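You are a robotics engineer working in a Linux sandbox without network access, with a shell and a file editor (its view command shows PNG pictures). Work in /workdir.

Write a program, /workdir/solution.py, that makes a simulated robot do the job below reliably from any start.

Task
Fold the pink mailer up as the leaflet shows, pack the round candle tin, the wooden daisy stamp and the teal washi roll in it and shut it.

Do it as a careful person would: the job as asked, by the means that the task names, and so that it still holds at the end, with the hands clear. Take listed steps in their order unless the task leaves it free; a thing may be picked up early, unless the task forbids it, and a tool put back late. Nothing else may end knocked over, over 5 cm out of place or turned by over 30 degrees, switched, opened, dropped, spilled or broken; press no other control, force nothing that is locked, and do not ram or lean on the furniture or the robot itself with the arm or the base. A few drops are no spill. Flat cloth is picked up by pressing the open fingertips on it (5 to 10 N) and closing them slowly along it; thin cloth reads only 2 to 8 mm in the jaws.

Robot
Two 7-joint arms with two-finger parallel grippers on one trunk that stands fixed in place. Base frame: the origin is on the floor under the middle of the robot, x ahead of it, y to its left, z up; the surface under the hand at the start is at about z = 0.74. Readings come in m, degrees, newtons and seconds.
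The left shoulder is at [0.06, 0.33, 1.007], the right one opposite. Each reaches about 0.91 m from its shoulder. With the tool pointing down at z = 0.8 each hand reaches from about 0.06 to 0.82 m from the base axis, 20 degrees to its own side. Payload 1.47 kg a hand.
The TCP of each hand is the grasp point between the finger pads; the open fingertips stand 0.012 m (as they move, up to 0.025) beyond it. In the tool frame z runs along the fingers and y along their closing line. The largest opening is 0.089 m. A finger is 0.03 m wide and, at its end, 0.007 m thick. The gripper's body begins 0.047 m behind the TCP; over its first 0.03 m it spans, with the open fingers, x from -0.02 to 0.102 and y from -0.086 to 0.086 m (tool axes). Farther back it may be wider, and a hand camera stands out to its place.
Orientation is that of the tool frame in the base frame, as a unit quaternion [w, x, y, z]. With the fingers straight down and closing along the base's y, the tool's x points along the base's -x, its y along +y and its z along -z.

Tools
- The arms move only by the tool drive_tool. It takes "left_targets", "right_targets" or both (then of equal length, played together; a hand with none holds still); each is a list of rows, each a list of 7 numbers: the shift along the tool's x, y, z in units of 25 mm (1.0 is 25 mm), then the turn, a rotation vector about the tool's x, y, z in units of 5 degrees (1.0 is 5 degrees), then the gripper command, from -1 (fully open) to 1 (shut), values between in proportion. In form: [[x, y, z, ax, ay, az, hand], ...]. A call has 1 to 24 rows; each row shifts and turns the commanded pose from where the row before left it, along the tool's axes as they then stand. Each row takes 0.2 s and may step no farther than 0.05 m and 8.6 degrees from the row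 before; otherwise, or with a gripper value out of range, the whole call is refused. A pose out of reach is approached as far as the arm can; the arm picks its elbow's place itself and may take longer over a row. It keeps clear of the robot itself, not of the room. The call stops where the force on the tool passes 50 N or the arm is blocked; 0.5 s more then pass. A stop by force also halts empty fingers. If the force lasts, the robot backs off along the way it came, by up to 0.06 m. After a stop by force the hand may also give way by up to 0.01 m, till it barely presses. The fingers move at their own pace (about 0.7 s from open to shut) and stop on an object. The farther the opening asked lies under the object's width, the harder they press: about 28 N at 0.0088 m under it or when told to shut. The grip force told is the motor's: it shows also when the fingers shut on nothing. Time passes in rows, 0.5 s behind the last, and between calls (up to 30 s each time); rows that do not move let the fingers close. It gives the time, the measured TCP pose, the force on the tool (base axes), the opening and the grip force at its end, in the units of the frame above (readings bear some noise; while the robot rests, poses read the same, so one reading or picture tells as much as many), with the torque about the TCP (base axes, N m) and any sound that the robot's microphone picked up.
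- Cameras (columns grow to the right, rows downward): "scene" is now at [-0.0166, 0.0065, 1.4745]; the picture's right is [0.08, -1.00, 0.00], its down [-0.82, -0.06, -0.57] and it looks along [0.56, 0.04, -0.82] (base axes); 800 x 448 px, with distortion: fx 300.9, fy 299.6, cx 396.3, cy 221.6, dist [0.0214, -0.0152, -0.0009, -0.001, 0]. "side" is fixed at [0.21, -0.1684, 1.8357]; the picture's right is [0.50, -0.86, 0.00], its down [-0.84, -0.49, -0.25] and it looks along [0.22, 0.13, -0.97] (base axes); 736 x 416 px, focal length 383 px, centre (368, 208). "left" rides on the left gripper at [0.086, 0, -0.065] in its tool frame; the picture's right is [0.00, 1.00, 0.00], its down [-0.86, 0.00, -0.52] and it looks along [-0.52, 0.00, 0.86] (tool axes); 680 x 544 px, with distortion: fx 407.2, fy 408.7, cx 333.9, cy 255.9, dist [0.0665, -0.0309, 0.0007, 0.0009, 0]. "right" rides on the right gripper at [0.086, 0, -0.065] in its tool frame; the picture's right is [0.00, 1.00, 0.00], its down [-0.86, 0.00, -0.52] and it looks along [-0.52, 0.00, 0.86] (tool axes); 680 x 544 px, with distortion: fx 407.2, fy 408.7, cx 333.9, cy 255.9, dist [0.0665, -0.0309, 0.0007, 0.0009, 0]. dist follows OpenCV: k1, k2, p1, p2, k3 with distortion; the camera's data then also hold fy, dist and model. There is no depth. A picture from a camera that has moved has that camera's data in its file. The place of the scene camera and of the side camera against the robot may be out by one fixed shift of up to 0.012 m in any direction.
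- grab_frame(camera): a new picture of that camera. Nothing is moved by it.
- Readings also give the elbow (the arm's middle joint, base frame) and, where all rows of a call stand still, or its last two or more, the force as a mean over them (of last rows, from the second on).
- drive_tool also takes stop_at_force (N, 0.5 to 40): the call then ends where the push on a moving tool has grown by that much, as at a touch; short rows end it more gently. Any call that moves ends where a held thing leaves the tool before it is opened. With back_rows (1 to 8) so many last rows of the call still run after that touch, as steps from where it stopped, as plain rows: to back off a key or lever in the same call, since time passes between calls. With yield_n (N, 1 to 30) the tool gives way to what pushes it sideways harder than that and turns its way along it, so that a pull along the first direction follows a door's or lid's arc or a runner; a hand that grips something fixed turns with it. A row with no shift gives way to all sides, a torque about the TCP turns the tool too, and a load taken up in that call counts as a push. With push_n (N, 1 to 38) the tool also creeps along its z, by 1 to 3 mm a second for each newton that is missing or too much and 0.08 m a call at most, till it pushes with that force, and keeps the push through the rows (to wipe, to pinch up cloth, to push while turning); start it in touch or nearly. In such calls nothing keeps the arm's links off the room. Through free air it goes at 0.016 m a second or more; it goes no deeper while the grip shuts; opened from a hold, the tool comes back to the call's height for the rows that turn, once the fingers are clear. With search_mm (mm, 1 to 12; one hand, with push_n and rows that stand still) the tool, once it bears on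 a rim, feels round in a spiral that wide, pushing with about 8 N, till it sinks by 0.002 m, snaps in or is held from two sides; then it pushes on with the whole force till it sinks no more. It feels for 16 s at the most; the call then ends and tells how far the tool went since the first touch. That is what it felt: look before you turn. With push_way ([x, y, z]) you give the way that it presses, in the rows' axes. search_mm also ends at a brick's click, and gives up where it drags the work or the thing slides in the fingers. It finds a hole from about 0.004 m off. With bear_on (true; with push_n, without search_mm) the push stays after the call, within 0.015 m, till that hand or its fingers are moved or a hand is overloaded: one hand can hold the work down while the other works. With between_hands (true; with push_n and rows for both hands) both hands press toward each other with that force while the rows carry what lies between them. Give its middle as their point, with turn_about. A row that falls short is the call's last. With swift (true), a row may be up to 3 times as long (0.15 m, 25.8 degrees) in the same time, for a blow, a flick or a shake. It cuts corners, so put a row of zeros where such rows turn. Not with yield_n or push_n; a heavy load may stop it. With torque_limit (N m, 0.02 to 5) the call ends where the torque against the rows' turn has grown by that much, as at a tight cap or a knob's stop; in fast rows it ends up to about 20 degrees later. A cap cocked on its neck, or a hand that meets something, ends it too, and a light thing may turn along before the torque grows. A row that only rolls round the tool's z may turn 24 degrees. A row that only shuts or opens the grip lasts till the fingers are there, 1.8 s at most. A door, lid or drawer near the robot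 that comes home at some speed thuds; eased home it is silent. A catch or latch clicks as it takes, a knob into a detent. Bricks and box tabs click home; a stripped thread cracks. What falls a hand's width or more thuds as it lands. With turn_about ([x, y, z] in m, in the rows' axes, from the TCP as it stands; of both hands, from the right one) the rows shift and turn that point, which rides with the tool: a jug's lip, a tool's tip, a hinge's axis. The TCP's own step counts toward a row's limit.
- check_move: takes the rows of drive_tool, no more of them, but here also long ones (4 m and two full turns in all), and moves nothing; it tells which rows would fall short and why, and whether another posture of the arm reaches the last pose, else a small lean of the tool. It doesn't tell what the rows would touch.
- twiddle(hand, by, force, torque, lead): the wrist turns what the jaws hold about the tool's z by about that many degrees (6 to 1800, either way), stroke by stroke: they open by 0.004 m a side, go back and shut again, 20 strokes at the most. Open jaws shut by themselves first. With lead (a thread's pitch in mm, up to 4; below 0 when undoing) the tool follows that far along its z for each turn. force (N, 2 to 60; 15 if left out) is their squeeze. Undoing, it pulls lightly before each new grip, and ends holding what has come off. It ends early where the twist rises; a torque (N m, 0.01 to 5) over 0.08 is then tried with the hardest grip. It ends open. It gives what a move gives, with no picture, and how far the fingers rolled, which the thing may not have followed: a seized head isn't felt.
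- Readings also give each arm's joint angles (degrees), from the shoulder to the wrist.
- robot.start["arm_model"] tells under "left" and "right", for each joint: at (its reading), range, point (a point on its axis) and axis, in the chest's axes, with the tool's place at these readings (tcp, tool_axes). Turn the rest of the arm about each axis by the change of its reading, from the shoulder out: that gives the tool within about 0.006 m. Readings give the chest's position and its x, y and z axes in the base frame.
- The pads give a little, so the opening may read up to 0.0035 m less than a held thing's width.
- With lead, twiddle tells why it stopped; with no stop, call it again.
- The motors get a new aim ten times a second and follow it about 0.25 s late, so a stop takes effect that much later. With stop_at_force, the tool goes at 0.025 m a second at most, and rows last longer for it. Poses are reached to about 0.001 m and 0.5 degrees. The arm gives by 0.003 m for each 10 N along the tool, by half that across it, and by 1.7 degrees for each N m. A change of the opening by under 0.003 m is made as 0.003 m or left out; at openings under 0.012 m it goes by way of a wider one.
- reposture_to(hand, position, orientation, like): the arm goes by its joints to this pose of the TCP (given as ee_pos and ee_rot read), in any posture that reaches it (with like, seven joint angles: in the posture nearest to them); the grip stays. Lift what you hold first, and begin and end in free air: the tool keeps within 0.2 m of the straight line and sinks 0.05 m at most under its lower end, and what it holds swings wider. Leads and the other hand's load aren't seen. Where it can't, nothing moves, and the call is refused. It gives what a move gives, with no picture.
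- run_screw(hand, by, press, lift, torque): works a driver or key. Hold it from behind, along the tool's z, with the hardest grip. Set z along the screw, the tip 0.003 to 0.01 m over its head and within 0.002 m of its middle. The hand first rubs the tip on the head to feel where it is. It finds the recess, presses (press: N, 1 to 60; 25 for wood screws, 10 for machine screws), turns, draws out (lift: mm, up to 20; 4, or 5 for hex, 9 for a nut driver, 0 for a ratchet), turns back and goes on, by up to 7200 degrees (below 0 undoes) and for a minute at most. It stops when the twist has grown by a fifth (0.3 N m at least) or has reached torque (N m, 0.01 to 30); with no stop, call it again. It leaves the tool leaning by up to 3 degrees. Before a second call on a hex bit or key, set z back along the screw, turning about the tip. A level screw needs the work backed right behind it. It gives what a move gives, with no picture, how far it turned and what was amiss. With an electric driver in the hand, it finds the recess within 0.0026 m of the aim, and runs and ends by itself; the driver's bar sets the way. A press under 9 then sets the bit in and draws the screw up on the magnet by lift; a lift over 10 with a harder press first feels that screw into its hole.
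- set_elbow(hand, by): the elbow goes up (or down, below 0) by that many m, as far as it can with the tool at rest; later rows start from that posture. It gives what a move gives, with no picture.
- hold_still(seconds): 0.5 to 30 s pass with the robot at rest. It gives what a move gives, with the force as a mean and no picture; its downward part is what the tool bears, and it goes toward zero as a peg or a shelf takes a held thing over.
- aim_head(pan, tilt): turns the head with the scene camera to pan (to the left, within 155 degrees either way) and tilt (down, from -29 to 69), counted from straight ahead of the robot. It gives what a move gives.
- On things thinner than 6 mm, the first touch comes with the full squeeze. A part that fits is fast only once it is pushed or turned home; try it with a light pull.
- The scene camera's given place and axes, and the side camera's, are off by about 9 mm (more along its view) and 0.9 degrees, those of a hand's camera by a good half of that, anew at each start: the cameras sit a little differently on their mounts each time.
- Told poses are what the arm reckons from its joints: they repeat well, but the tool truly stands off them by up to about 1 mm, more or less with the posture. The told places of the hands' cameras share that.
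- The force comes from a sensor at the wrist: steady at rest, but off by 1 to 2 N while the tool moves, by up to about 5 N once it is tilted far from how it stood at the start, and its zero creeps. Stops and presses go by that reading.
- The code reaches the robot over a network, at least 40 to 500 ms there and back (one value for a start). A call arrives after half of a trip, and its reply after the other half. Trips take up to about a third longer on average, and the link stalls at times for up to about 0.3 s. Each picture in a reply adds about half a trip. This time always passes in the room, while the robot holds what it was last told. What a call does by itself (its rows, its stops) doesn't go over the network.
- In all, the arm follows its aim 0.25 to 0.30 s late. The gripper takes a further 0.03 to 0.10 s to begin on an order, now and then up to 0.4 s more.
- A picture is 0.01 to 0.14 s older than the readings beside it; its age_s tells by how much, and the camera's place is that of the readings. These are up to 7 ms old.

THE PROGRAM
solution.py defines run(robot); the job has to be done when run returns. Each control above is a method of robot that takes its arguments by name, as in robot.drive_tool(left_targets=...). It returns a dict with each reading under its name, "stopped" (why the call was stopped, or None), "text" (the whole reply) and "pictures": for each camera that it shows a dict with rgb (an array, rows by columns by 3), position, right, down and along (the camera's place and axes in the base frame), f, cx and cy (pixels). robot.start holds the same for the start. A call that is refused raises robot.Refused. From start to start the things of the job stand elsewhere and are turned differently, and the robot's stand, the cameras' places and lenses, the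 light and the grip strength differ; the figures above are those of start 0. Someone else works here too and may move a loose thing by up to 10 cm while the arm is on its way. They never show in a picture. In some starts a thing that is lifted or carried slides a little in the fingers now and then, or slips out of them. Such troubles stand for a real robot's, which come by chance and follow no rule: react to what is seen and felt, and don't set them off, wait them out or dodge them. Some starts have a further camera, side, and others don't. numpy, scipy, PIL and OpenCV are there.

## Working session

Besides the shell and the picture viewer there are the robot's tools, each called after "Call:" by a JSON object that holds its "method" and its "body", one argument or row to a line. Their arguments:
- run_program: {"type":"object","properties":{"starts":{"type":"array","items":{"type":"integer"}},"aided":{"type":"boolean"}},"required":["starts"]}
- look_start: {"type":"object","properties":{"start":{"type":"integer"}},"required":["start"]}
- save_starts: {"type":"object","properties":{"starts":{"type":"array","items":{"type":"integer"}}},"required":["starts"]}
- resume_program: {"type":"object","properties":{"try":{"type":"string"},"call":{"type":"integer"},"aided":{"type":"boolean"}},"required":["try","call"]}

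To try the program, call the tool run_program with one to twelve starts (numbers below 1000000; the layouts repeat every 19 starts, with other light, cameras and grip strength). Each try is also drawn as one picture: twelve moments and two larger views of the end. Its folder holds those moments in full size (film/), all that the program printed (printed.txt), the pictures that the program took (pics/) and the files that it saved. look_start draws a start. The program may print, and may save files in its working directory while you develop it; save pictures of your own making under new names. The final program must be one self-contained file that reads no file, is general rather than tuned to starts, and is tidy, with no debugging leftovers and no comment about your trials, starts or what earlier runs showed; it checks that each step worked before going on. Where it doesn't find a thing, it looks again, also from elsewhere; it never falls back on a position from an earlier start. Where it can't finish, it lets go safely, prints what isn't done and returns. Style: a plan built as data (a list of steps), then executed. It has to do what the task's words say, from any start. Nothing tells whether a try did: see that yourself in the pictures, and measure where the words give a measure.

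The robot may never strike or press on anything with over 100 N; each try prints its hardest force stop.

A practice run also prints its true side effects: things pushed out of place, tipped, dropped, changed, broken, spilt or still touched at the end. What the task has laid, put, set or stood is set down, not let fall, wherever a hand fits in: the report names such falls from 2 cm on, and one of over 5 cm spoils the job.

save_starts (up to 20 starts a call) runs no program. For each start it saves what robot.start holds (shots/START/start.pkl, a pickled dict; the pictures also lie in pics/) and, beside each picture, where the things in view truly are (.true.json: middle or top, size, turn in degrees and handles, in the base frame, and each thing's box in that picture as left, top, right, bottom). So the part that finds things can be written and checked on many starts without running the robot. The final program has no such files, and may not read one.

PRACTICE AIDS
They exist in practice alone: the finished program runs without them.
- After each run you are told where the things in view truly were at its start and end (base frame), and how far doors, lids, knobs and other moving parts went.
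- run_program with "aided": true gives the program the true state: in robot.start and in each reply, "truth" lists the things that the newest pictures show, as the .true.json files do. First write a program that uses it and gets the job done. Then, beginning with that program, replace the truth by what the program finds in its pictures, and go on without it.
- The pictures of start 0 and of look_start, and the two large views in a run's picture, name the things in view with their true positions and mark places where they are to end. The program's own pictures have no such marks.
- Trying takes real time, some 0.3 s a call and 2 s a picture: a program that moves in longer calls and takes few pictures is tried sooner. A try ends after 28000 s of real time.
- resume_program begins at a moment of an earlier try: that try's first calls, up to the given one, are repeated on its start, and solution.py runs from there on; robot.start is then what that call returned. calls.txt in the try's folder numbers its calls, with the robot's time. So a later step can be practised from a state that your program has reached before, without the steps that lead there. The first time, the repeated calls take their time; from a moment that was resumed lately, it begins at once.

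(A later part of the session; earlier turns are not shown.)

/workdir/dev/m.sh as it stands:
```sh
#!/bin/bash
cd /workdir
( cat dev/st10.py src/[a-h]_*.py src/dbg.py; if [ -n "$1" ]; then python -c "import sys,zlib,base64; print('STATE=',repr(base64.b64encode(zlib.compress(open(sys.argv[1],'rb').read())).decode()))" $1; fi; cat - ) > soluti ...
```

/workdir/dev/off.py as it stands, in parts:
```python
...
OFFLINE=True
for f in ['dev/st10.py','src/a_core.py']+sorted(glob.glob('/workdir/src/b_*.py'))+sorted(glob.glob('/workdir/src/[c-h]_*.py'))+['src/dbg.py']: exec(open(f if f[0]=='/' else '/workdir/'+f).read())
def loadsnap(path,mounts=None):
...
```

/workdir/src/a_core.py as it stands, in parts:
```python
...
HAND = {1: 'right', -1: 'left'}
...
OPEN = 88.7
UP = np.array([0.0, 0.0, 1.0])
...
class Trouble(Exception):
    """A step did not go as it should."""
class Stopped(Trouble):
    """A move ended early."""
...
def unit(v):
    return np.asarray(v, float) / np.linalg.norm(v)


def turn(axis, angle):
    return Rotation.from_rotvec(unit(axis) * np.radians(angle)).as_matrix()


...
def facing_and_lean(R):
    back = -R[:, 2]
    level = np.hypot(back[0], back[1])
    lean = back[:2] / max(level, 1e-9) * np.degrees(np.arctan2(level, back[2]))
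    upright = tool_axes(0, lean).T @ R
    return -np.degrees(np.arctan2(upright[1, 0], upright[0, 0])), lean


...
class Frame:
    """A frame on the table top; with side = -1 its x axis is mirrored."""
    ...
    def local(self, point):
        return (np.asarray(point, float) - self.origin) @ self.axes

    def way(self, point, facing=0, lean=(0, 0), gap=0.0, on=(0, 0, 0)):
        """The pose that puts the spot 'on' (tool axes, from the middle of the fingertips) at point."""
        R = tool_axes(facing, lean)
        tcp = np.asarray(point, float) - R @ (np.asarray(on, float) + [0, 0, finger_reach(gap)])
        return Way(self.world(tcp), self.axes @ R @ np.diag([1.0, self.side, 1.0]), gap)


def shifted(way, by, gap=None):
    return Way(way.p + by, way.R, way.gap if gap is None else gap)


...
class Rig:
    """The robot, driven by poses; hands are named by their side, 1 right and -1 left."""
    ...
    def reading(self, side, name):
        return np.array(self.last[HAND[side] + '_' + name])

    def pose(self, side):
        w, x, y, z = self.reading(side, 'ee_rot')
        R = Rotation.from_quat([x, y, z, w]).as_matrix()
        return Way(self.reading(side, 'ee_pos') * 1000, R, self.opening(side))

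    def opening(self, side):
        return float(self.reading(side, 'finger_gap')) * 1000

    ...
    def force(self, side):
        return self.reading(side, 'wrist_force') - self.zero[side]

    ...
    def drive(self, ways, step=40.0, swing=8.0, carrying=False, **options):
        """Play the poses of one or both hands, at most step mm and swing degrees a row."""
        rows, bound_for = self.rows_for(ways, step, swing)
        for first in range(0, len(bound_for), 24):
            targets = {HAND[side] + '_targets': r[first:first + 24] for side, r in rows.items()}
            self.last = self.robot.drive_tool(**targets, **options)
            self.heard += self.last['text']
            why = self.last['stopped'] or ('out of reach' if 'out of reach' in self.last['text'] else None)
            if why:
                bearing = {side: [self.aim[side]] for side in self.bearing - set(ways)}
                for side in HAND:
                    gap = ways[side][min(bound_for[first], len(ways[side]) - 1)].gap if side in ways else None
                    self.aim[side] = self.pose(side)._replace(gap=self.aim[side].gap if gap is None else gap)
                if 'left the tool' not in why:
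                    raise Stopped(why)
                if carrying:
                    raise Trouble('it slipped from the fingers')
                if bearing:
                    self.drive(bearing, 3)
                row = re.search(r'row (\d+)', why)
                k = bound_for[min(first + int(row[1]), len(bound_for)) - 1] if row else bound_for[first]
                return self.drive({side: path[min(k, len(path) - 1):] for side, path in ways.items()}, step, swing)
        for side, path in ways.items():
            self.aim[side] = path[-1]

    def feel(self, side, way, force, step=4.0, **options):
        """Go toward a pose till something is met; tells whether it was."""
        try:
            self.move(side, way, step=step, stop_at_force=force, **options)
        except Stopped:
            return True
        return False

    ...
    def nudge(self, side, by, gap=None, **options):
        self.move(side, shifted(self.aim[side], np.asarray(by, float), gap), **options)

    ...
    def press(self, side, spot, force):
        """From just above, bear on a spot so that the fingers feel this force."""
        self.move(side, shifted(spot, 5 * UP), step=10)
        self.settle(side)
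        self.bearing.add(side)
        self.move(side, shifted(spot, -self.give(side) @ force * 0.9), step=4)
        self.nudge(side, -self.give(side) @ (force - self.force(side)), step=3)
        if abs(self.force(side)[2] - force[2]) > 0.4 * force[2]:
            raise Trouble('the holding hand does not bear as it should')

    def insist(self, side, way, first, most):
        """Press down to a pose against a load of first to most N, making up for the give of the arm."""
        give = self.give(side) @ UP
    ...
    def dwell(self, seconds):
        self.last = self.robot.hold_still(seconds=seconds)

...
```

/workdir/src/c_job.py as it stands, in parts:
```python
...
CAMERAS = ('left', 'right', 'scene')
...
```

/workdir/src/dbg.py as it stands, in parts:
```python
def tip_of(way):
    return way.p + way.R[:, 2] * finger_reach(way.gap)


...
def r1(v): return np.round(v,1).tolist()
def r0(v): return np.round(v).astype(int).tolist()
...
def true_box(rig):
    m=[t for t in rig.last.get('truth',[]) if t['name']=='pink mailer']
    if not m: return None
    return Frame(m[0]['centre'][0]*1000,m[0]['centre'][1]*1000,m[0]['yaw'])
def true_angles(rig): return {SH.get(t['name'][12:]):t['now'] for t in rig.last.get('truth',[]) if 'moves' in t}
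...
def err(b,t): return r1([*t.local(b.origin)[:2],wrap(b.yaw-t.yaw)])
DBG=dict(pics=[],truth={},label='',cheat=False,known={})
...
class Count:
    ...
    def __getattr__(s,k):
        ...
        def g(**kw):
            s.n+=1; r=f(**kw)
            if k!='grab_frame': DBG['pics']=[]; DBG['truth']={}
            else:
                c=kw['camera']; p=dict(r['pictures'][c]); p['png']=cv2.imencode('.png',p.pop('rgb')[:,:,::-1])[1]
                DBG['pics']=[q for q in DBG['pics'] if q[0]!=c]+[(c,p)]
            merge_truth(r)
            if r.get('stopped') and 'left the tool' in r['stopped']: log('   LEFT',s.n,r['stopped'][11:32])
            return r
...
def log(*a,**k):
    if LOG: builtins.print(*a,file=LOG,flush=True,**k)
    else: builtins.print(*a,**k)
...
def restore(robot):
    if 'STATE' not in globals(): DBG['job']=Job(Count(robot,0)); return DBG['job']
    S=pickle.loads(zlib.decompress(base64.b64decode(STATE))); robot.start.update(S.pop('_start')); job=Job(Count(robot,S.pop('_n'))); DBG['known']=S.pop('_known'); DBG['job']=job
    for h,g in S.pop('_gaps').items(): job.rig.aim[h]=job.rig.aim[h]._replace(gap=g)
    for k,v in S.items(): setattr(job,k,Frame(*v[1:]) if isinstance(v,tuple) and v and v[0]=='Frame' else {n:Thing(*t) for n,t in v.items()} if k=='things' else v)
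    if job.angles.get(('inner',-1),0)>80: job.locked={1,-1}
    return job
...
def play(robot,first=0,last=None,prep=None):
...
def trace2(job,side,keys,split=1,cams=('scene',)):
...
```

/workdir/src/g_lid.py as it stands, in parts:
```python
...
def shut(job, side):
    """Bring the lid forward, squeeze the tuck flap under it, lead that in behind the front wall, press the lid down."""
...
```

Call:
{"method": "run_program", "body": {
  "starts": [24],
  "aided": true
}}

```text
start 24: the program ran to its end; ended at 1018 s after 534 calls; force stops 0; side effects: none; picture: runs/102_start24/film.png
truly, at the start (base frame, m): pink mailer middle [0.602, 0.093, 0.741], turned -88.0 degrees; round candle tin middle [0.595, -0.205, 0.751], turned -45.0 degrees; pink mailer inside top [0.606, 0.093, 0.743], turned -88.0 degrees; wooden daisy stamp middle [0.576, 0.499, 0.749], turned 112.0 degrees; washi roll middle [0.731, -0.109, 0.748], turned 110.0 degrees; pink mailer right front ear middle [0.522, -0.029, 0.741], turned to -0.0 degrees (shut 90.0, open 0.0); pink mailer left front ear middle [0.513, 0.21, 0.741], turned to -0.0 degrees (shut 90.0, open 0.0); washi roll middle [0.52, 0.41, 0.748], turned 0.0 degrees; pink mailer right inner wall middle [0.609, -0.098, 0.741], turned to 0.0 degrees (shut 90.0, open 0.0); pink mailer right wall top middle [0.608, -0.066, 0.741], turned to 0.0 degrees (shut 90.0, open 0.0); pink mailer right outer wall middle [0.606, -0.034, 0.741], turned to -0.0 degrees (shut 90.0, open 0.0); pink mailer left inner wall middle [0.595, 0.285, 0.741], turned to 0.0 degrees (shut 90.0, open 0.0); pink mailer left wall top middle [0.596, 0.253, 0.741], turned to 0.0 degrees (shut 90.0, open 0.0); pink mailer left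 outer wall middle [0.597, 0.221, 0.741], turned to -0.0 degrees (shut 90.0, open 0.0); pink mailer front wall middle [0.517, 0.09, 0.741], turned to 0.0 degrees (shut 90.0, open 0.0); pink mailer right back ear middle [0.69, -0.023, 0.741], turned to 0.0 degrees (shut 90.0, open 0.0)
truly, at the end (base frame, m): pink mailer middle [0.494, -0.052, 0.741], turned -91.0 degrees; round candle tin middle [0.493, -0.002, 0.754], turned -61.0 degrees; pink mailer inside top [0.498, -0.052, 0.743], turned -91.0 degrees; wooden daisy stamp middle [0.492, -0.052, 0.752], turned 178.0 degrees; washi roll middle [0.489, -0.105, 0.751], turned 53.0 degrees; pink mailer right wall top middle [0.492, -0.147, 0.799], turned to 94.2 degrees (shut 90.0, open 0.0); pink mailer left wall top middle [0.496, 0.043, 0.799], turned to 93.6 degrees (shut 90.0, open 0.0); pink mailer right lid wing middle [0.493, -0.139, 0.776], turned to 89.3 degrees (shut 90.0, open 0.0); pink mailer right outer wall middle [0.492, -0.15, 0.771], turned to 89.5 degrees (shut 90.0, open 0.0); pink mailer left lid wing middle [0.496, 0.035, 0.776], turned to 89.8 degrees (shut 90.0, open 0.0); pink mailer left outer wall middle [0.496, 0.047, 0.771], turned to 89.5 degrees (shut 90.0, open 0.0); pink mailer right back ear middle [0.523, -0.148, 0.769], turned to 89.5 degrees (shut 90.0, open 0.0); pink mailer right inner wall middle [0.492, -0.143, 0.771], turned to 85.1 degrees (shut 90.0, open 0.0); pink mailer left inner wall middle [0.496, 0.04, 0.771], turned to 85.7 degrees (shut 90.0, open 0.0); pink mailer left back ear middle [0.527, 0.043, 0.769], turned to 89.5 degrees (shut 90.0, open 0.0); pink mailer left front ear middle [0.464, 0.044, 0.769], turned to 89.5 degrees (shut 90.0, open 0.0)
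truly, parts that move: pink mailer right front ear turns from 90 (shut) to 0 (open) degrees: -0 at the start, -77.1 to 155.8 on the way, 89.5 at the end; pink mailer left front ear turns from 90 (shut) to 0 (open) degrees: -0 at the start, -77.1 to 161 on the way, 89.5 at the end; pink mailer right inner wall turns from 90 (shut) to 0 (open) degrees: 0 at the start, 0 to 99.8 on the way, 85.1 at the end; pink mailer right wall top turns from 90 (shut) to 0 (open) degrees: 0 at the start, 0 to 97.8 on the way, 94.2 at the end; pink mailer right outer wall turns from 90 (shut) to 0 (open) degrees: -0 at the start, -0 to 90.4 on the way, 89.5 at the end; pink mailer left inner wall turns from 90 (shut) to 0 (open) degrees: 0 at the start, 0 to 108.7 on the way, 85.7 at the end; pink mailer left wall top turns from 90 (shut) to 0 (open) degrees: 0 at the start, 0 to 99.3 on the way, 93.6 at the end; pink mailer left outer wall turns from 90 (shut) to 0 (open) degrees: -0 at the start, -0 to 90.4 on the way, 89.5 at the end
pack the teal washi roll: it slipped from the fingers
   (call 475 )
pack the teal washi roll: not so yet
ALL DONE
```

```bash
cd /workdir; grep -A32 "shut the lid" runs/102_start24/log.txt | cut -c1-170; grep -B6 -A22 "TROUBLE" runs/102_start24/log.txt | cut -c1-170; dev/m.sh <<'E'
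@guarded
def run(robot):
    job=restore(robot); rig=job.rig
    ref=shifted(Frame(0,0,0).way((0,152,128),0,(0,0),86,on=(0,-43,0)),75*UP)
    now=rig.pose(1); yaw=facing_and_lean(now.R)[0]
    o=now.p-turn(UP,yaw)@ref.p; job.box=Frame(o[0],o[1],yaw); print('z',o[2])
    for c in CAMERAS: rig.robot.grab_frame(camera=c)
    rig.last['truth']=list(DBG['truth'].values())
    print('est',r1([job.box.x,job.box.y,job.box.yaw]),'err',err(job.box,true_box(rig)),true_angles(rig))
    print('left force',r1(rig.reading(-1,'wrist_force')))
    rig.bearing={-1}; rig.aim[1]=rig.aim[1]._replace(gap=86); rig.aim[-1]=rig.aim[-1]._replace(gap=64)
    trace2(job,1,'lid tuck wL wR F B',split=2,cams=('scene','right'))
    shut(job,1)
E
```

```text
#506 20 shut the lid
 #509 [492, -50, -91] err [-0.1, 1.6, 0.2]  
 #515 [492, -50, -91] err [-0.3, 1.7, 0.1]  
    #517 lid=11 tuck=59 wL=90 wR=89 F=90 B=91 [1, -5, 145] [0, 1, 1] 81 [0, 0, 23] [-0.3, 1.7, 0.1]
    #518 lid=52 tuck=59 wL=90 wR=89 F=90 B=nan [0, -39, 120] [-1, 1, 2] 50 [-1, 0, 23] [-0.3, 1.7, 0.1]
    #519 lid=51 tuck=59 wL=90 wR=89 F=90 B=nan [1, -38, 119] [0, 2, 1] 50 [-1, 0, 23] [-0.3, 1.7, 0.1]
    #520 lid=56 tuck=106 wL=90 wR=89 F=90 B=nan [0, -24, 100] [0, -5, 4] 39 [0, 0, 23] [-0.3, 1.7, 0.1]
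    #521 lid=69 tuck=104 wL=90 wR=89 F=90 B=nan [0, -31, 81] [-1, -5, 3] 39 [-1, 0, 24] [-0.3, 1.7, 0.1]
    #522 lid=76 tuck=100 wL=90 wR=89 F=90 B=nan [0, -34, 70] [-1, -4, 4] 42 [-1, 0, 23] [-0.3, 1.7, 0.1]
    #523 lid=76 tuck=100 wL=90 wR=89 F=90 B=nan [1, -37, 74] [0, -1, 1] 44 [0, 0, 24] [-0.3, 1.7, 0.1]
    #524 lid=86 tuck=94 wL=90 wR=89 F=89 B=nan [1, -58, 66] [0, 0, 3] 55 [-1, 0, 23] [-0.3, 1.7, 0.1]
    #525 lid=91 tuck=88 wL=90 wR=89 F=89 B=nan [1, -54, 56] [2, 2, 9] 56 [-1, 0, 23] [-0.3, 1.7, 0.1]
    #526 lid=91 tuck=88 wL=90 wR=nan F=89 B=91 [0, -60, 144] [0, 0, 0] 64 [-1, 0, 23] [-0.3, 1.7, 0.1]
   LEFT 528 row 4 (left hand): th
 #534 [494, -52, -91] err [-0.8, 1.2, -0.3] tR=94(56) iR=85(29) ~lid=90 ~tuck=82
   #466 stamp right [490, -49, 740] s=0.88 ('err', [0, 2, -3], 0)
   #466 stamp right [490, -52, 743] s=0.88 ('err', [0, -1, 0], 0)
#466 19 pack the teal washi roll
   #468 roll right [710, -344, 740] s=0.84 ('err', [1, 0, 0], '')
 #474 [492, -50, -90] err [1.2, 1.2, -0.7] tR=94(55) iR=85(30) 
   LEFT 475 row 7 (right hand): t
   TROUBLE at 475
 #481 [492, -50, -90] err [1.0, 1.6, -0.5] tR=94(55) iR=85(30) 
   #481 roll left [488, -9, 740] s=0.11 ('err', [-5, 193, 0], '')
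   #481 roll left [488, -7, 743] s=0.11 ('err', [-5, 195, 3], '')
   #481 roll right [491, 12, 740] s=0.09 ('err', [-2, 214, 0], '')
   #481 roll right [489, 1, 743] s=0.10 ('err', [-4, 203, 3], '')
#481 19 pack the teal washi roll
   #483 roll right [728, -371, 740] s=0.05 ('err', [235, -169, 0], '')
   #485 roll scene [488, -202, 740] s=0.46 ('err', [-5, 0, 0], '')
   #489 roll right [494, -202, 740] s=0.85 ('err', [1, 0, 0], '')
 #495 [492, -50, -90] err [1.4, 1.1, -0.7] tR=94(55) iR=85(29) 
 #506 [492, -50, -91] err [1.0, 1.3, 0.4] tR=94(55) iR=85(29) 
   #506 roll left [488, -108, 740] s=0.77 ('err', [0, -4, -3], '')
   #506 roll left [488, -104, 743] s=0.80 ('err', [0, 0, 0], '')
   #506 roll right [488, -100, 740] s=0.30 ('err', [0, 4, -3], '')
   #506 roll right [488, -103, 743] s=0.29 ('err', [0, 1, 0], '')
#506 20 shut the lid
 #509 [492, -50, -91] err [-0.1, 1.6, 0.2]  
 #515 [492, -50, -91] err [-0.3, 1.7, 0.1]  
    #517 lid=11 tuck=59 wL=90 wR=89 F=90 B=91 [1, -5, 145] [0, 1, 1] 81 [0, 0, 23] [-0.3, 1.7, 0.1]
    #518 lid=52 tuck=59 wL=90 wR=89 F=90 B=nan [0, -39, 120] [-1, 1, 2] 50 [-1, 0, 23] [-0.3, 1.7, 0.1]
    #519 lid=51 tuck=59 wL=90 wR=89 F=90 B=nan [1, -38, 119] [0, 2, 1] 50 [-1, 0, 23] [-0.3, 1.7, 0.1]
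    #520 lid=56 tuck=106 wL=90 wR=89 F=90 B=nan [0, -24, 100] [0, -5, 4] 39 [0, 0, 23] [-0.3, 1.7, 0.1]
```

Call:
{"method": "resume_program", "body": {
  "try": "101_start24",
  "call": 494,
  "aided": true
}}

```text
start 24: the program ran to its end; ended at 976 s after 55 calls; force stops 0; side effects: wj mailer left side is still touched; wj mailer left roll is still touched; picture: runs/103_start24/film.png
truly, at the start (base frame, m): pink mailer middle [0.602, 0.093, 0.741], turned -88.0 degrees; round candle tin middle [0.595, -0.205, 0.751], turned -45.0 degrees; pink mailer inside top [0.606, 0.093, 0.743], turned -88.0 degrees; wooden daisy stamp middle [0.576, 0.499, 0.749], turned 112.0 degrees; washi roll middle [0.731, -0.109, 0.748], turned 110.0 degrees; pink mailer right front ear middle [0.522, -0.029, 0.741], turned to -0.0 degrees (shut 90.0, open 0.0); pink mailer left front ear middle [0.513, 0.21, 0.741], turned to -0.0 degrees (shut 90.0, open 0.0); washi roll middle [0.52, 0.41, 0.748], turned 0.0 degrees; pink mailer right inner wall middle [0.609, -0.098, 0.741], turned to 0.0 degrees (shut 90.0, open 0.0); pink mailer right wall top middle [0.608, -0.066, 0.741], turned to 0.0 degrees (shut 90.0, open 0.0); pink mailer right outer wall middle [0.606, -0.034, 0.741], turned to -0.0 degrees (shut 90.0, open 0.0); pink mailer left inner wall middle [0.595, 0.285, 0.741], turned to 0.0 degrees (shut 90.0, open 0.0); pink mailer left wall top middle [0.596, 0.253, 0.741], turned to 0.0 degrees (shut 90.0, open 0.0); pink mailer left outer wall middle [0.597, 0.221, 0.741], turned to -0.0 degrees (shut 90.0, open 0.0); pink mailer front wall middle [0.517, 0.09, 0.741], turned to 0.0 degrees (shut 90.0, open 0.0); pink mailer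 right back ear middle [0.69, -0.023, 0.741], turned to 0.0 degrees (shut 90.0, open 0.0)
truly, at the end (base frame, m): pink mailer middle [0.492, -0.05, 0.741], turned -89.0 degrees; round candle tin middle [0.49, -0.002, 0.754], turned -58.0 degrees; pink mailer inside top [0.496, -0.05, 0.743], turned -89.0 degrees; wooden daisy stamp middle [0.49, -0.051, 0.752], turned -179.0 degrees; washi roll middle [0.49, -0.103, 0.751], turned 80.0 degrees; pink mailer left wall top middle [0.491, 0.045, 0.799], turned to 91.5 degrees (shut 90.0, open 0.0); pink mailer left outer wall middle [0.491, 0.048, 0.771], turned to 90.2 degrees (shut 90.0, open 0.0); pink mailer left lid wing middle [0.492, 0.037, 0.776], turned to 89.7 degrees (shut 90.0, open 0.0); pink mailer left inner wall middle [0.491, 0.041, 0.771], turned to 87.8 degrees (shut 90.0, open 0.0); pink mailer left front ear middle [0.459, 0.045, 0.77], turned to 89.8 degrees (shut 90.0, open 0.0); pink mailer left back ear middle [0.522, 0.046, 0.769], turned to 89.7 degrees (shut 90.0, open 0.0); pink mailer lid middle [0.493, -0.05, 0.797], turned to 91.3 degrees (shut 90.0, open 0.0); pink mailer front wall middle [0.435, -0.05, 0.77], turned to 89.2 degrees (shut 90.0, open 0.0); pink mailer tuck flap middle [0.438, -0.05, 0.769], turned to 88.3 degrees (shut 90.0, open 0.0); pink mailer back wall middle [0.548, -0.049, 0.771], turned to 91.1 degrees (shut 90.0, open 0.0); pink mailer right wall top middle [0.493, -0.145, 0.8], turned to 88.7 degrees (shut 90.0, open 0.0)
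truly, parts that move: pink mailer right front ear turns from 90 (shut) to 0 (open) degrees: -0 at the start, -74.2 to 157.8 on the way, 89.5 at the end; pink mailer left front ear turns from 90 (shut) to 0 (open) degrees: -0 at the start, -74.2 to 158.8 on the way, 89.8 at the end; pink mailer right inner wall turns from 90 (shut) to 0 (open) degrees: 0 at the start, 0 to 109.4 on the way, 90.5 at the end; pink mailer right wall top turns from 90 (shut) to 0 (open) degrees: 0 at the start, 0 to 93.6 on the way, 88.7 at the end; pink mailer right outer wall turns from 90 (shut) to 0 (open) degrees: -0 at the start, -0 to 90.4 on the way, 89.5 at the end; pink mailer left inner wall turns from 90 (shut) to 0 (open) degrees: 0 at the start, 0 to 99.7 on the way, 87.8 at the end; pink mailer left wall top turns from 90 (shut) to 0 (open) degrees: 0 at the start, 0 to 99.4 on the way, 91.5 at the end; pink mailer left outer wall turns from 90 (shut) to 0 (open) degrees: -0 at the start, -0 to 90.4 on the way, 90.2 at the end
z -0.327272727272657
est [494.4, -48.8, -89.7] err [-1.1, 2.4, -0.7] {'tL': 91.4, 'tuck': 52.0, 'oL': 90.1, 'iL': 87.8, 'eLF': 89.6, 'eLB': 89.6, 'wL': 89.7, 'lid': -34.8, 'F': 90.2, 'B': 89.4, 'wR': 90.1}
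left force [-1.0, 0.9, 24.2]
    lid tuck wL wR F B
#7 -19 61 90 90 90 91 [1, 48, 142] [0, 1, 0] 80 [-1, -1, 24] [-1.1, 2.4, -0.7]
#10 -5 61 90 90 90 91 [1, 21, 148] [0, 0, 0] 80 [-1, -1, 24] [-1.1, 2.4, -0.7]
#13 11 61 90 90 90 91 [1, -4, 145] [0, 1, 1] 80 [-1, -1, 24] [-1.1, 2.4, -0.7]
#16 31 61 90 90 90 nan [2, -31, 136] [0, 1, 2] 78 [-1, -1, 25] [-1.1, 2.4, -0.7]
#19 52 61 90 90 90 nan [2, -51, 123] [1, 1, 2] 77 [-1, -1, 24] [-1.1, 2.4, -0.7]
#22 52 61 90 90 90 nan [2, -38, 118] [0, 1, 1] 50 [-1, -1, 24] [-1.1, 2.4, -0.7]
#25 51 61 90 90 90 nan [2, -37, 118] [0, 2, 0] 50 [-1, -1, 24] [-1.1, 2.4, -0.7]
#28 51 77 90 90 90 nan [1, -34, 108] [0, -2, 2] 48 [-1, -1, 24] [-1.1, 2.4, -0.7]
#31 54 101 90 90 90 nan [1, -26, 103] [1, -4, 4] 40 [-1, -1, 24] [-1.1, 2.4, -0.7]
#34 55 110 90 90 90 nan [1, -21, 101] [2, -5, 8] 40 [-1, -1, 24] [-1.1, 2.4, -0.7]
#37 70 111 90 90 90 nan [1, -29, 81] [2, -6, 6] 39 [-1, -1, 24] [-1.1, 2.4, -0.7]
#40 77 102 90 90 90 nan [1, -33, 70] [1, -6, 5] 42 [-1, -1, 24] [-1.1, 2.4, -0.7]
#43 77 100 90 90 90 nan [2, -36, 72] [0, 0, 1] 45 [-1, -1, 24] [-1.1, 2.4, -0.7]
#46 77 100 90 90 90 nan [2, -51, 77] [1, 2, 2] 54 [-1, -1, 24] [-1.1, 2.4, -0.7]
#49 87 93 90 90 89 nan [1, -57, 63] [0, 0, 3] 54 [-1, -1, 24] [-1.1, 2.4, -0.7]
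#52 91 88 90 90 89 nan [1, -52, 55] [2, 3, 10] 55 [-1, -1, 24] [-1.1, 2.4, -0.7]
#55 91 88 90 nan 89 91 [2, -59, 142] [0, 0, 0] 64 [-1, -1, 24] [-1.1, 2.4, -0.7]
```

```bash
cd /workdir; dev/m.sh <<'E'
@guarded
def run(robot):
    job=restore(robot); rig=job.rig
    print('F',r1(rig.reading(1,'wrist_force')),r1(rig.reading(-1,'wrist_force')),'gap',rig.opening(1),robot.start.get('stopped'))
    for c in CAMERAS: rig.robot.grab_frame(camera=c)
    rig.last['truth']=list(DBG['truth'].values()); T=true_box(rig)
    print(r1([T.x,T.y,T.yaw]),true_angles(rig),r1(T.local(tip_of(rig.pose(1)))))
    rig.dwell(1); print('F',r1(rig.reading(1,'wrist_force')),rig.opening(1))
E
```

```text
(no output)
```

Call:
{"method": "resume_program", "body": {
  "try": "101_start24",
  "call": 499,
  "aided": true
}}

```text
start 24: the program ran to its end; ended at 949 s after 4 calls; force stops 0; side effects: wj mailer lid is still touched; wj mailer flap is still touched; wj mailer left side is still touched; wj mailer left roll is still touched; picture: runs/104_start24/film.png
truly, at the start (base frame, m): pink mailer middle [0.602, 0.093, 0.741], turned -88.0 degrees; round candle tin middle [0.595, -0.205, 0.751], turned -45.0 degrees; pink mailer inside top [0.606, 0.093, 0.743], turned -88.0 degrees; wooden daisy stamp middle [0.576, 0.499, 0.749], turned 112.0 degrees; washi roll middle [0.731, -0.109, 0.748], turned 110.0 degrees; pink mailer right front ear middle [0.522, -0.029, 0.741], turned to -0.0 degrees (shut 90.0, open 0.0); pink mailer left front ear middle [0.513, 0.21, 0.741], turned to -0.0 degrees (shut 90.0, open 0.0); washi roll middle [0.52, 0.41, 0.748], turned 0.0 degrees; pink mailer right inner wall middle [0.609, -0.098, 0.741], turned to 0.0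 degrees (shut 90.0, open 0.0); pink mailer right wall top middle [0.608, -0.066, 0.741], turned to 0.0 degrees (shut 90.0, open 0.0); pink mailer right outer wall middle [0.606, -0.034, 0.741], turned to -0.0 degrees (shut 90.0, open 0.0); pink mailer left inner wall middle [0.595, 0.285, 0.741], turned to 0.0 degrees (shut 90.0, open 0.0); pink mailer left wall top middle [0.596, 0.253, 0.741], turned to 0.0 degrees (shut 90.0, open 0.0); pink mailer left outer wall middle [0.597, 0.221, 0.741], turned to -0.0 degrees (shut 90.0, open 0.0); pink mailer front wall middle [0.517, 0.09, 0.741], turned to 0.0 degrees (shut 90.0, open 0.0); pink mailer right back ear middle [0.69, -0.023, 0.741], turned to 0.0 degrees (shut 90.0, open 0.0)
truly, at the end (base frame, m): pink mailer middle [0.498, -0.049, 0.741], turned -89.0 degrees; round candle tin middle [0.495, -0.002, 0.754], turned -58.0 degrees; pink mailer inside top [0.502, -0.049, 0.743], turned -89.0 degrees; wooden daisy stamp middle [0.496, -0.051, 0.752], turned -179.0 degrees; washi roll middle [0.496, -0.103, 0.751], turned 80.0 degrees; pink mailer left wall top middle [0.497, 0.046, 0.799], turned to 91.4 degrees (shut 90.0, open 0.0); pink mailer left lid wing middle [0.494, 0.038, 0.811], turned to 89.7 degrees (shut 90.0, open 0.0); pink mailer tuck flap middle [0.45, -0.05, 0.835], turned to 95.1 degrees (shut 90.0, open 0.0); pink mailer left outer wall middle [0.497, 0.049, 0.771], turned to 89.5 degrees (shut 90.0, open 0.0); pink mailer lid middle [0.507, -0.049, 0.829], turned to 56.8 degrees (shut 90.0, open 0.0); pink mailer front wall middle [0.442, -0.05, 0.77], turned to 90.2 degrees (shut 90.0, open 0.0); pink mailer right lid wing middle [0.496, -0.136, 0.811], turned to 90.1 degrees (shut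 90.0, open 0.0); pink mailer right wall top middle [0.499, -0.145, 0.8], turned to 88.7 degrees (shut 90.0, open 0.0); pink mailer back wall middle [0.554, -0.049, 0.771], turned to 90.8 degrees (shut 90.0, open 0.0); pink mailer right inner wall middle [0.499, -0.141, 0.771], turned to 90.6 degrees (shut 90.0, open 0.0); pink mailer right outer wall middle [0.499, -0.148, 0.771], turned to 89.5 degrees (shut 90.0, open 0.0)
truly, parts that move: pink mailer right front ear turns from 90 (shut) to 0 (open) degrees: -0 at the start, -0 to -0 on the way, -0 at the end; pink mailer left front ear turns from 90 (shut) to 0 (open) degrees: -0 at the start, -0 to 89.7 on the way, 89.5 at the end; pink mailer right inner wall turns from 90 (shut) to 0 (open) degrees: 0 at the start, 0 to 90.6 on the way, 90.6 at the end; pink mailer right wall top turns from 90 (shut) to 0 (open) degrees: 0 at the start, 0 to 88.8 on the way, 88.7 at the end; pink mailer right outer wall turns from 90 (shut) to 0 (open) degrees: -0 at the start, -0 to 89.5 on the way, 89.5 at the end; pink mailer left inner wall turns from 90 (shut) to 0 (open) degrees: 0 at the start, 0 to 87.9 on the way, 87.9 at the end; pink mailer left wall top turns from 90 (shut) to 0 (open) degrees: 0 at the start, 0 to 91.5 on the way, 91.4 at the end; pink mailer left outer wall turns from 90 (shut) to 0 (open) degrees: -0 at the start, -0 to 90.2 on the way, 89.5 at the end
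F [-2.7, -0.1, 3.3] [-3.0, -1.7, 26.4] gap 37.199999999999996 None
[498.0, -50.0, -89.0] {'tL': 91.4, 'wL': 89.7, 'tuck': 95.1, 'oL': 89.5, 'iL': 87.9, 'lid': 56.8, 'eLF': 89.5, 'eLB': 89.5, 'F': 90.2, 'wR': 90.1, 'tR': 88.7, 'B': 90.8, 'iR': 90.6, 'oR': 89.5} [-1.3, -28.8, 100.4]
F [-2.5, -0.1, 3.2] 37.199999999999996
```

```bash
cd /workdir && python3 - <<'E'
def dur(d,a,b):
    L={int(l.split()[0]):float(l.split()[1]) for l in open(f'runs/{d}/calls.txt') if l.strip() and l.split()[0].isdigit()}
    print(d,' '.join(f'{i}:{L[i]-L[i-1]:.1f}' for i in range(a,b+1)))
dur('102_start24',516,531)
for a,b in((494,504),(523,539),(552,566)): dur('101_start24',a,b)
for d,n in(('101_start38',525),('101_start41',485),('101_start25',495),('101_start26',503),('101_start27',495)): dur(d,n-17,n-3)
E
grep -l "LEFT" runs/0[89]*/log.txt | while read f; do echo $f $(awk '/^#[0-9]+ [0-9]+ /{s=$2} /LEFT/{printf "%s ",s}' $f); done | tail -24
```

```text
102_start24 516:3.1 517:5.0 518:2.7 519:0.9 520:2.4 521:1.8 522:1.8 523:1.1 524:2.6 525:1.9 526:2.7 527:3.1 528:1.4 529:1.1 530:2.6 531:0.2
101_start24 494:3.2 495:5.1 496:2.7 497:1.0 498:2.5 499:1.9 500:0.9 501:2.2 502:1.5 503:2.9 504:1.4
101_start24 523:3.2 524:5.0 525:2.8 526:0.9 527:2.1 528:1.3 529:2.3 530:1.5 531:1.9 532:1.2 533:2.5 534:1.9 535:3.5 536:3.1 537:1.5 538:0.9 539:2.5
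101_start24 552:3.0 553:4.9 554:2.8 555:0.9 556:2.5 557:1.7 558:1.8 559:1.1 560:2.6 561:1.9 562:2.7 563:3.1 564:1.4 565:1.2 566:2.5
101_start38 508:2.7 509:0.9 510:2.8 511:2.2 512:0.9 513:1.7 514:1.8 515:1.2 516:2.5 517:1.9 518:3.5 519:3.1 520:1.6 521:1.0 522:2.5
101_start41 468:3.5 469:4.9 470:2.7 471:1.0 472:2.4 473:1.8 474:1.8 475:1.2 476:2.6 477:1.9 478:2.7 479:3.1 480:1.3 481:1.1 482:2.5
101_start25 478:2.8 479:0.9 480:2.5 481:2.2 482:1.0 483:1.7 484:1.9 485:1.2 486:2.5 487:1.9 488:3.6 489:3.1 490:1.7 491:1.0 492:2.6
101_start26 486:3.2 487:4.9 488:2.8 489:1.0 490:2.5 491:1.7 492:2.0 493:1.2 494:2.6 495:1.9 496:2.8 497:3.3 498:1.3 499:1.2 500:2.6
101_start27 478:3.2 479:4.9 480:2.8 481:1.0 482:2.5 483:1.8 484:1.3 485:1.1 486:2.6 487:1.9 488:2.7 489:3.2 490:1.4 491:1.1 492:2.6
runs/082_start0/log.txt
runs/083_start3/log.txt
runs/084_start0/log.txt 11 11 11 11
runs/086_start0/log.txt
runs/088_start0/log.txt
runs/089_start0/log.txt
runs/090_start0/log.txt
runs/091_start0/log.txt
runs/092_start11/log.txt 13 18 20
runs/092_start5/log.txt 11 13 20
runs/092_start6/log.txt 7 20
runs/092_start7/log.txt 20
runs/092_start8/log.txt 20
runs/093_start12/log.txt 11 11 11 11 20
runs/093_start13/log.txt 20 20
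runs/093_start14/log.txt 11 13 20
runs/093_start15/log.txt 11 13 20
runs/093_start16/log.txt 11 11 17 20
runs/095_start17/log.txt 20
runs/095_start18/log.txt 11 13
runs/096_start2/log.txt 1 11 11 11 20
runs/096_start9/log.txt 5 11 13 13 20
runs/098_start22/log.txt 5 6 11 11 11
runs/098_start23/log.txt 11 13 13 13 13 20
```

```bash
cd /workdir && grep -l "bear_on" runs/*/solution.py dev/*.py old/*/*.py 2>/dev/null | tr '\n' ' '; echo; grep -h -A3 "LEFT" runs/09[235]*/log.txt | grep -E "LEFT" | awk '{print $3,$4,$5,$6}' | sort | uniq -c | sort -rn | head; grep -A12 "20 shut" runs/093_start13/log.txt | cut -c1-200;  grep -A12 "20 shut" runs/092_start5/log.txt | cut -c1-200; grep -A16 " 11 fold" runs/093_start12/log.txt | cut -c1-200
```

```text
runs/004_start10/solution.py runs/005_start10/solution.py runs/007_start10/solution.py runs/008_start10/solution.py runs/009_start10/solution.py runs/010_start10/solution.py runs/011_start10/solution.py runs/012_start10/solution.py runs/013_start10/solution.py runs/014_start10/solution.py runs/015_start10/solution.py runs/016_start10/solution.py runs/017_start10/solution.py runs/018_start10/solution.py runs/019_start10/solution.py runs/020_start10/solution.py runs/021_start10/solution.py runs/022_start10/solution.py runs/023_start10/solution.py runs/024_start10/solution.py runs/025_start10/solution.py runs/026_start10/solution.py runs/027_start10/solution.py runs/028_start10/solution.py runs/029_start10/solution.py runs/030_start10/solution.py dev/lib1.py 
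      9 row 1 (right hand):
      7 row 5 (left hand):
      7 row 4 (left hand):
      5 row 1 (left hand):
      1 row 7 (right hand):
      1 row 2 (right hand):
#434 20 shut the lid
 #437 [489, -73, -90] err [0.2, 1.3, -0.8] lid=-37 
 #443 [489, -73, -90] err [0.1, 1.4, -0.8]  
   LEFT 449 row 2 (right hand): t
   LEFT 461 row 5 (left hand): th
 #466 [491, -73, -91] err [0.1, -0.1, 0.2]  ~lid=90 ~tuck=85
#477 20 shut the lid
 #480 [491, -1, -90] err [-0.3, 0.6, 0.2] lid=-36 
 #486 [491, -1, -90] err [-0.2, 0.8, 0.1]  
   LEFT 499 row 4 (left hand): th
 #504 [491, -1, -90] err [-0.4, 0.6, 0.1]  ~lid=90 ~tuck=83
#257 11 fold and lock the right side
 #260 [492, 15, -92] err [-0.1, 1.3, -0.3] B=89 
 #266 [492, 15, -92] err [0.2, 1.6, -0.3]  
   LEFT 277 row 1 (right hand): t
   LEFT 280 row 1 (right hand): t
   LEFT 281 row 1 (right hand): t
   LEFT 285 row 1 (right hand): t
   >> #292 heard: click, click
 #299 [492, 15, -92] err [-1.1, 1.4, -0.4] tR=93 oR=90 eRB=90 iR=86 eRF=90 
#299 12 crease the left side
 #302 [492, 15, -92] err [-1.4, 1.5, -0.5]  
 #312 [493, 15, -92] err [-1.1, 1.0, -0.7]  ~oL=23
#312 13 fold and lock the left side
 #315 [493, 15, -92] err [-0.9, 1.5, -0.4]  
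 #321 [493, 15, -92] err [-1.3, 1.4, -0.4]  
   >> #340 heard: click, click
 #347 [493, 15, -92] err [-1.1, 0.9, -0.8] tL=90 oL=90 iL=89 eLB=90 
```

```bash
cd /workdir && grep -n -B6 -A6 "bear_on" dev/lib1.py | head -50; dev/m.sh <<'E'
@guarded
def run(robot):
    job=restore(robot); rig=job.rig
    ref=shifted(Frame(0,0,0).way((0,152,128),0,(0,0),86,on=(0,-43,0)),75*UP)
    now=rig.pose(1); yaw=facing_and_lean(now.R)[0]
    o=now.p-turn(UP,yaw)@ref.p; job.box=Frame(o[0],o[1],yaw)
    def st(l): print(l,'L',r1(rig.pose(-1).p),r1(rig.reading(-1,'wrist_force')),'R',r1(rig.reading(1,'wrist_force')),rig.last.get('stopped'))
    st('start')
    R=rig.pose(-1).R; g=1-2*64/OPEN
    rig.last=rig.robot.drive_tool(left_targets=[[0,0,0,0,0,0,g]]*2,push_n=24,push_way=(R.T@-UP).tolist(),bear_on=True)
    st('bear'); print([l for l in rig.last['text'].split('\n') if not l.startswith(('left_','right_','chest','head '))])
    rig.aim[1]=rig.aim[1]._replace(gap=86); rig.aim[-1]=rig.aim[-1]._replace(gap=64)
    dt=rig.robot.drive_tool
    def d(**k):
        r=dt(**k); rig.last=r; T=true_angles(rig); B=true_box(rig)
        st(f"{T.get('lid',0):.0f} {T.get('tuck',0):.0f} {B.x if B else 0:.0f}"); return r
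    rig.robot.drive_tool=d
    shut(job,1)
    print('met',rig.feel(1,job.box.way((40,0,50),0,(0,0),64),2))
    rig.dwell(1); st('after')
E
```

```text
104-        s.one(h,[s.by(h,(0,0,-20))],step=0.002,stop_at_force=3)
105-        way=[float(v) for v in s.cmd[h][1].T@[0,0,-1.]]
106-        p=s.pose(h)[0]; u=s.B.T@(np.array([0.06,0.33 if h=='left' else -0.33,p[2]])-p); u/=np.linalg.norm(u)
107-        d=u*n*0.22+np.r_[lat,0]*0.4+[0,0,-n*0.3]
108-        s.one(h,[s.by(h,d)]+[s.by(h,d)]*3,step=0.003,push_n=n,push_way=way)
109-        f=s.force(h)-f0; d=np.r_[(f[:2]+lat)*0.55,0]; print('   hold',np.round(f,1))
110:        s.one(h,[s.by(h,d)]*4,push_n=n,bear_on=True,push_way=way)
111-    def ang(s,k):
112-        T={SH.get(t['name'][12:]):t for t in s.last.get('truth',[]) if 'moves' in t}
113-        return T[k]['now'] if k in T else None
114-    def q(s): print('   q',s.last['left_joint angles'],s.last['right_joint angles'])
115-class Arm:
116-    """Forward and inverse kinematics from robot.start['arm_model'] (base frame)."""
```

Call:
{"method": "resume_program", "body": {
  "try": "101_start24",
  "call": 494,
  "aided": true
}}

```text
start 24: the program ran to its end; ended at 968 s after 15 calls; force stops 0; side effects: wj mailer lid is still touched; wj mailer left side is still touched; wj mailer left roll is still touched; picture: runs/105_start24/film.png
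truly, at the start (base frame, m): pink mailer middle [0.602, 0.093, 0.741], turned -88.0 degrees; round candle tin middle [0.595, -0.205, 0.751], turned -45.0 degrees; pink mailer inside top [0.606, 0.093, 0.743], turned -88.0 degrees; wooden daisy stamp middle [0.576, 0.499, 0.749], turned 112.0 degrees; washi roll middle [0.731, -0.109, 0.748], turned 110.0 degrees; pink mailer right front ear middle [0.522, -0.029, 0.741], turned to -0.0 degrees (shut 90.0, open 0.0); pink mailer left front ear middle [0.513, 0.21, 0.741], turned to -0.0 degrees (shut 90.0, open 0.0); washi roll middle [0.52, 0.41, 0.748], turned 0.0 degrees; pink mailer right inner wall middle [0.609, -0.098, 0.741], turned to 0.0 degrees (shut 90.0, open 0.0); pink mailer right wall top middle [0.608, -0.066, 0.741], turned to 0.0 degrees (shut 90.0, open 0.0); pink mailer right outer wall middle [0.606, -0.034, 0.741], turned to -0.0 degrees (shut 90.0, open 0.0); pink mailer left inner wall middle [0.595, 0.285, 0.741], turned to 0.0 degrees (shut 90.0, open 0.0); pink mailer left wall top middle [0.596, 0.253, 0.741], turned to 0.0 degrees (shut 90.0, open 0.0); pink mailer left outer wall middle [0.597, 0.221, 0.741], turned to -0.0 degrees (shut 90.0, open 0.0); pink mailer front wall middle [0.517, 0.09, 0.741], turned to 0.0 degrees (shut 90.0, open 0.0); pink mailer right back ear middle [0.69, -0.023, 0.741], turned to 0.0 degrees (shut 90.0, open 0.0)
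truly, at the end (base frame, m): pink mailer middle [0.492, -0.05, 0.741], turned -89.0 degrees; round candle tin middle [0.489, -0.002, 0.754], turned -58.0 degrees; pink mailer inside top [0.496, -0.05, 0.743], turned -89.0 degrees; wooden daisy stamp middle [0.49, -0.051, 0.752], turned -179.0 degrees; washi roll middle [0.49, -0.103, 0.751], turned 80.0 degrees; pink mailer left wall top middle [0.491, 0.045, 0.799], turned to 91.5 degrees (shut 90.0, open 0.0); pink mailer lid middle [0.493, -0.05, 0.797], turned to 91.2 degrees (shut 90.0, open 0.0); pink mailer left outer wall middle [0.491, 0.048, 0.771], turned to 90.3 degrees (shut 90.0, open 0.0); pink mailer left lid wing middle [0.492, 0.037, 0.776], turned to 89.7 degrees (shut 90.0, open 0.0); pink mailer right wall top middle [0.493, -0.145, 0.8], turned to 88.7 degrees (shut 90.0, open 0.0); pink mailer right lid wing middle [0.494, -0.137, 0.776], turned to 90.1 degrees (shut 90.0, open 0.0); pink mailer right inner wall middle [0.493, -0.141, 0.771], turned to 90.6 degrees (shut 90.0, open 0.0); pink mailer tuck flap middle [0.438, -0.05, 0.769], turned to 88.3 degrees (shut 90.0, open 0.0); pink mailer right outer wall middle [0.493, -0.148, 0.771], turned to 89.5 degrees (shut 90.0, open 0.0); pink mailer front wall middle [0.435, -0.05, 0.77], turned to 89.3 degrees (shut 90.0, open 0.0); pink mailer right front ear middle [0.461, -0.145, 0.769], turned to 89.5 degrees (shut 90.0, open 0.0)
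truly, parts that move: pink mailer right front ear turns from 90 (shut) to 0 (open) degrees: -0 at the start, -0 to 89.5 on the way, 89.5 at the end; pink mailer left front ear turns from 90 (shut) to 0 (open) degrees: -0 at the start, -0 to 89.8 on the way, 89.8 at the end; pink mailer right inner wall turns from 90 (shut) to 0 (open) degrees: 0 at the start, 0 to 90.6 on the way, 90.6 at the end; pink mailer right wall top turns from 90 (shut) to 0 (open) degrees: 0 at the start, 0 to 88.8 on the way, 88.7 at the end; pink mailer right outer wall turns from 90 (shut) to 0 (open) degrees: -0 at the start, -0 to 89.5 on the way, 89.5 at the end; pink mailer left inner wall turns from 90 (shut) to 0 (open) degrees: 0 at the start, 0 to 87.8 on the way, 87.8 at the end; pink mailer left wall top turns from 90 (shut) to 0 (open) degrees: 0 at the start, 0 to 91.5 on the way, 91.5 at the end; pink mailer left outer wall turns from 90 (shut) to 0 (open) degrees: -0 at the start, -0 to 90.3 on the way, 90.3 at the end
start L [489.4, 65.0, 814.2] [-1.0, 0.9, 24.2] R [-0.2, 0.1, 0.1] None
bear L [489.5, 65.5, 814.2] [-0.7, 0.9, 22.9] R [-0.3, 0.2, 0.1] None
['time: 934.4', "left joints allow a turn about the tool's z of: [330.0, -100.0]"]
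-35 52 492 L [489.5, 64.8, 814.2] [-1.1, 0.8, 23.8] R [-0.4, 0.4, 0.0] None
11 55 492 L [489.5, 64.7, 814.1] [-1.3, 1.0, 24.1] R [0.3, -0.1, 0.5] None
51 55 492 L [489.5, 64.7, 814.1] [-1.1, 0.8, 24.0] R [0.9, 0.8, 0.8] None
51 55 492 L [489.5, 64.7, 814.1] [-1.2, 0.9, 24.1] R [2.3, 0.7, -0.1] None
57 110 492 L [489.4, 64.8, 814.1] [-1.6, 1.1, 24.4] R [-6.1, -2.8, 8.0] None
71 106 492 L [489.4, 64.8, 814.1] [-1.3, 1.0, 24.1] R [-5.4, -0.4, 3.0] None
77 99 492 L [489.5, 64.8, 814.1] [-1.0, 1.0, 23.8] R [-5.3, -2.0, 5.1] None
77 99 492 L [489.5, 64.8, 814.1] [-1.7, 1.0, 24.6] R [-0.6, 0.0, 0.5] None
86 93 492 L [489.5, 64.8, 814.1] [-1.3, 1.2, 24.2] R [0.4, -0.5, 2.6] None
91 88 492 L [489.5, 64.8, 814.1] [-1.3, 1.1, 24.1] R [1.7, -1.7, 8.7] None
91 88 492 L [489.5, 64.7, 814.1] [-1.0, 1.0, 23.6] R [-0.3, 0.2, -0.1] None
91 88 492 L [489.5, 64.8, 814.1] [-1.2, 1.0, 23.9] R [-0.3, 0.4, 0.2] None
91 88 492 L [489.5, 64.8, 814.1] [-1.3, 1.2, 24.1] R [-0.3, 0.5, 0.4] stopped in row 5 (right hand): the force on the tool changed by as much as was asked; the commanded pose now lies on the row's line, as far along as the tool got
met True
after L [489.5, 64.8, 814.1] [-1.3, 1.0, 24.0] R [-0.5, 0.3, 0.3] None
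```

```bash
cd /workdir && cp -r src old/src8 && python3 - <<'E'
p='src/a_core.py'; s=open(p).read()
old=s[s.index("                bearing = {side: [self.aim[side]] for side"):s.index("                row = re.search(")]
new='''                for side in set(ways) | (set(HAND) - self.bearing):
                    gap = ways[side][min(bound_for[first], len(ways[side]) - 1)].gap if side in ways else None
                    self.aim[side] = self.pose(side)._replace(gap=self.aim[side].gap if gap is None else gap)
                if 'left the tool' not in why:
                    raise Stopped(why)
                if carrying:
                    raise Trouble('it slipped from the fingers')
'''
s=s.replace(old,new)
s=s.replace('''        """From just above, bear on a spot so that the fingers feel this force."""''','''        """From just above, bear on a spot so that the fingers feel this force, and keep bearing."""''')
s=s.replace('''            raise Trouble('the holding hand does not bear as it should')
''','''            raise Trouble('the holding hand does not bear as it should')
        push = min(float(self.reading(side, 'wrist_force') @ unit(force)), 38.0)
        self.nudge(side, 0, push_n=push, push_way=(-unit(force) @ spot.R).tolist(), bear_on=True)
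''')
open(p,'w').write(s)
p='src/dbg.py'; s=open(p).read()
s=s.replace("log('   LEFT',s.n,r['stopped'][11:32])","log('   LEFT',s.n,r['stopped'][11:32],r0(r['left_wrist_force']),r0(r['right_wrist_force']),DBG['job'].rig.bearing)")
s+='''

_ease=Rig.ease
def _e2(s,side,*a):
    f=r0(s.force(side)); p=s.pose(side).p; _ease(s,side,*a); log('   ease',HAND[side],f,r0(s.pose(side).p-p))
Rig.ease=_e2
'''
open(p,'w').write(s)
E
dev/m.sh <<'E'
def run(robot): play(robot)
E
```

```text
(no output)
```

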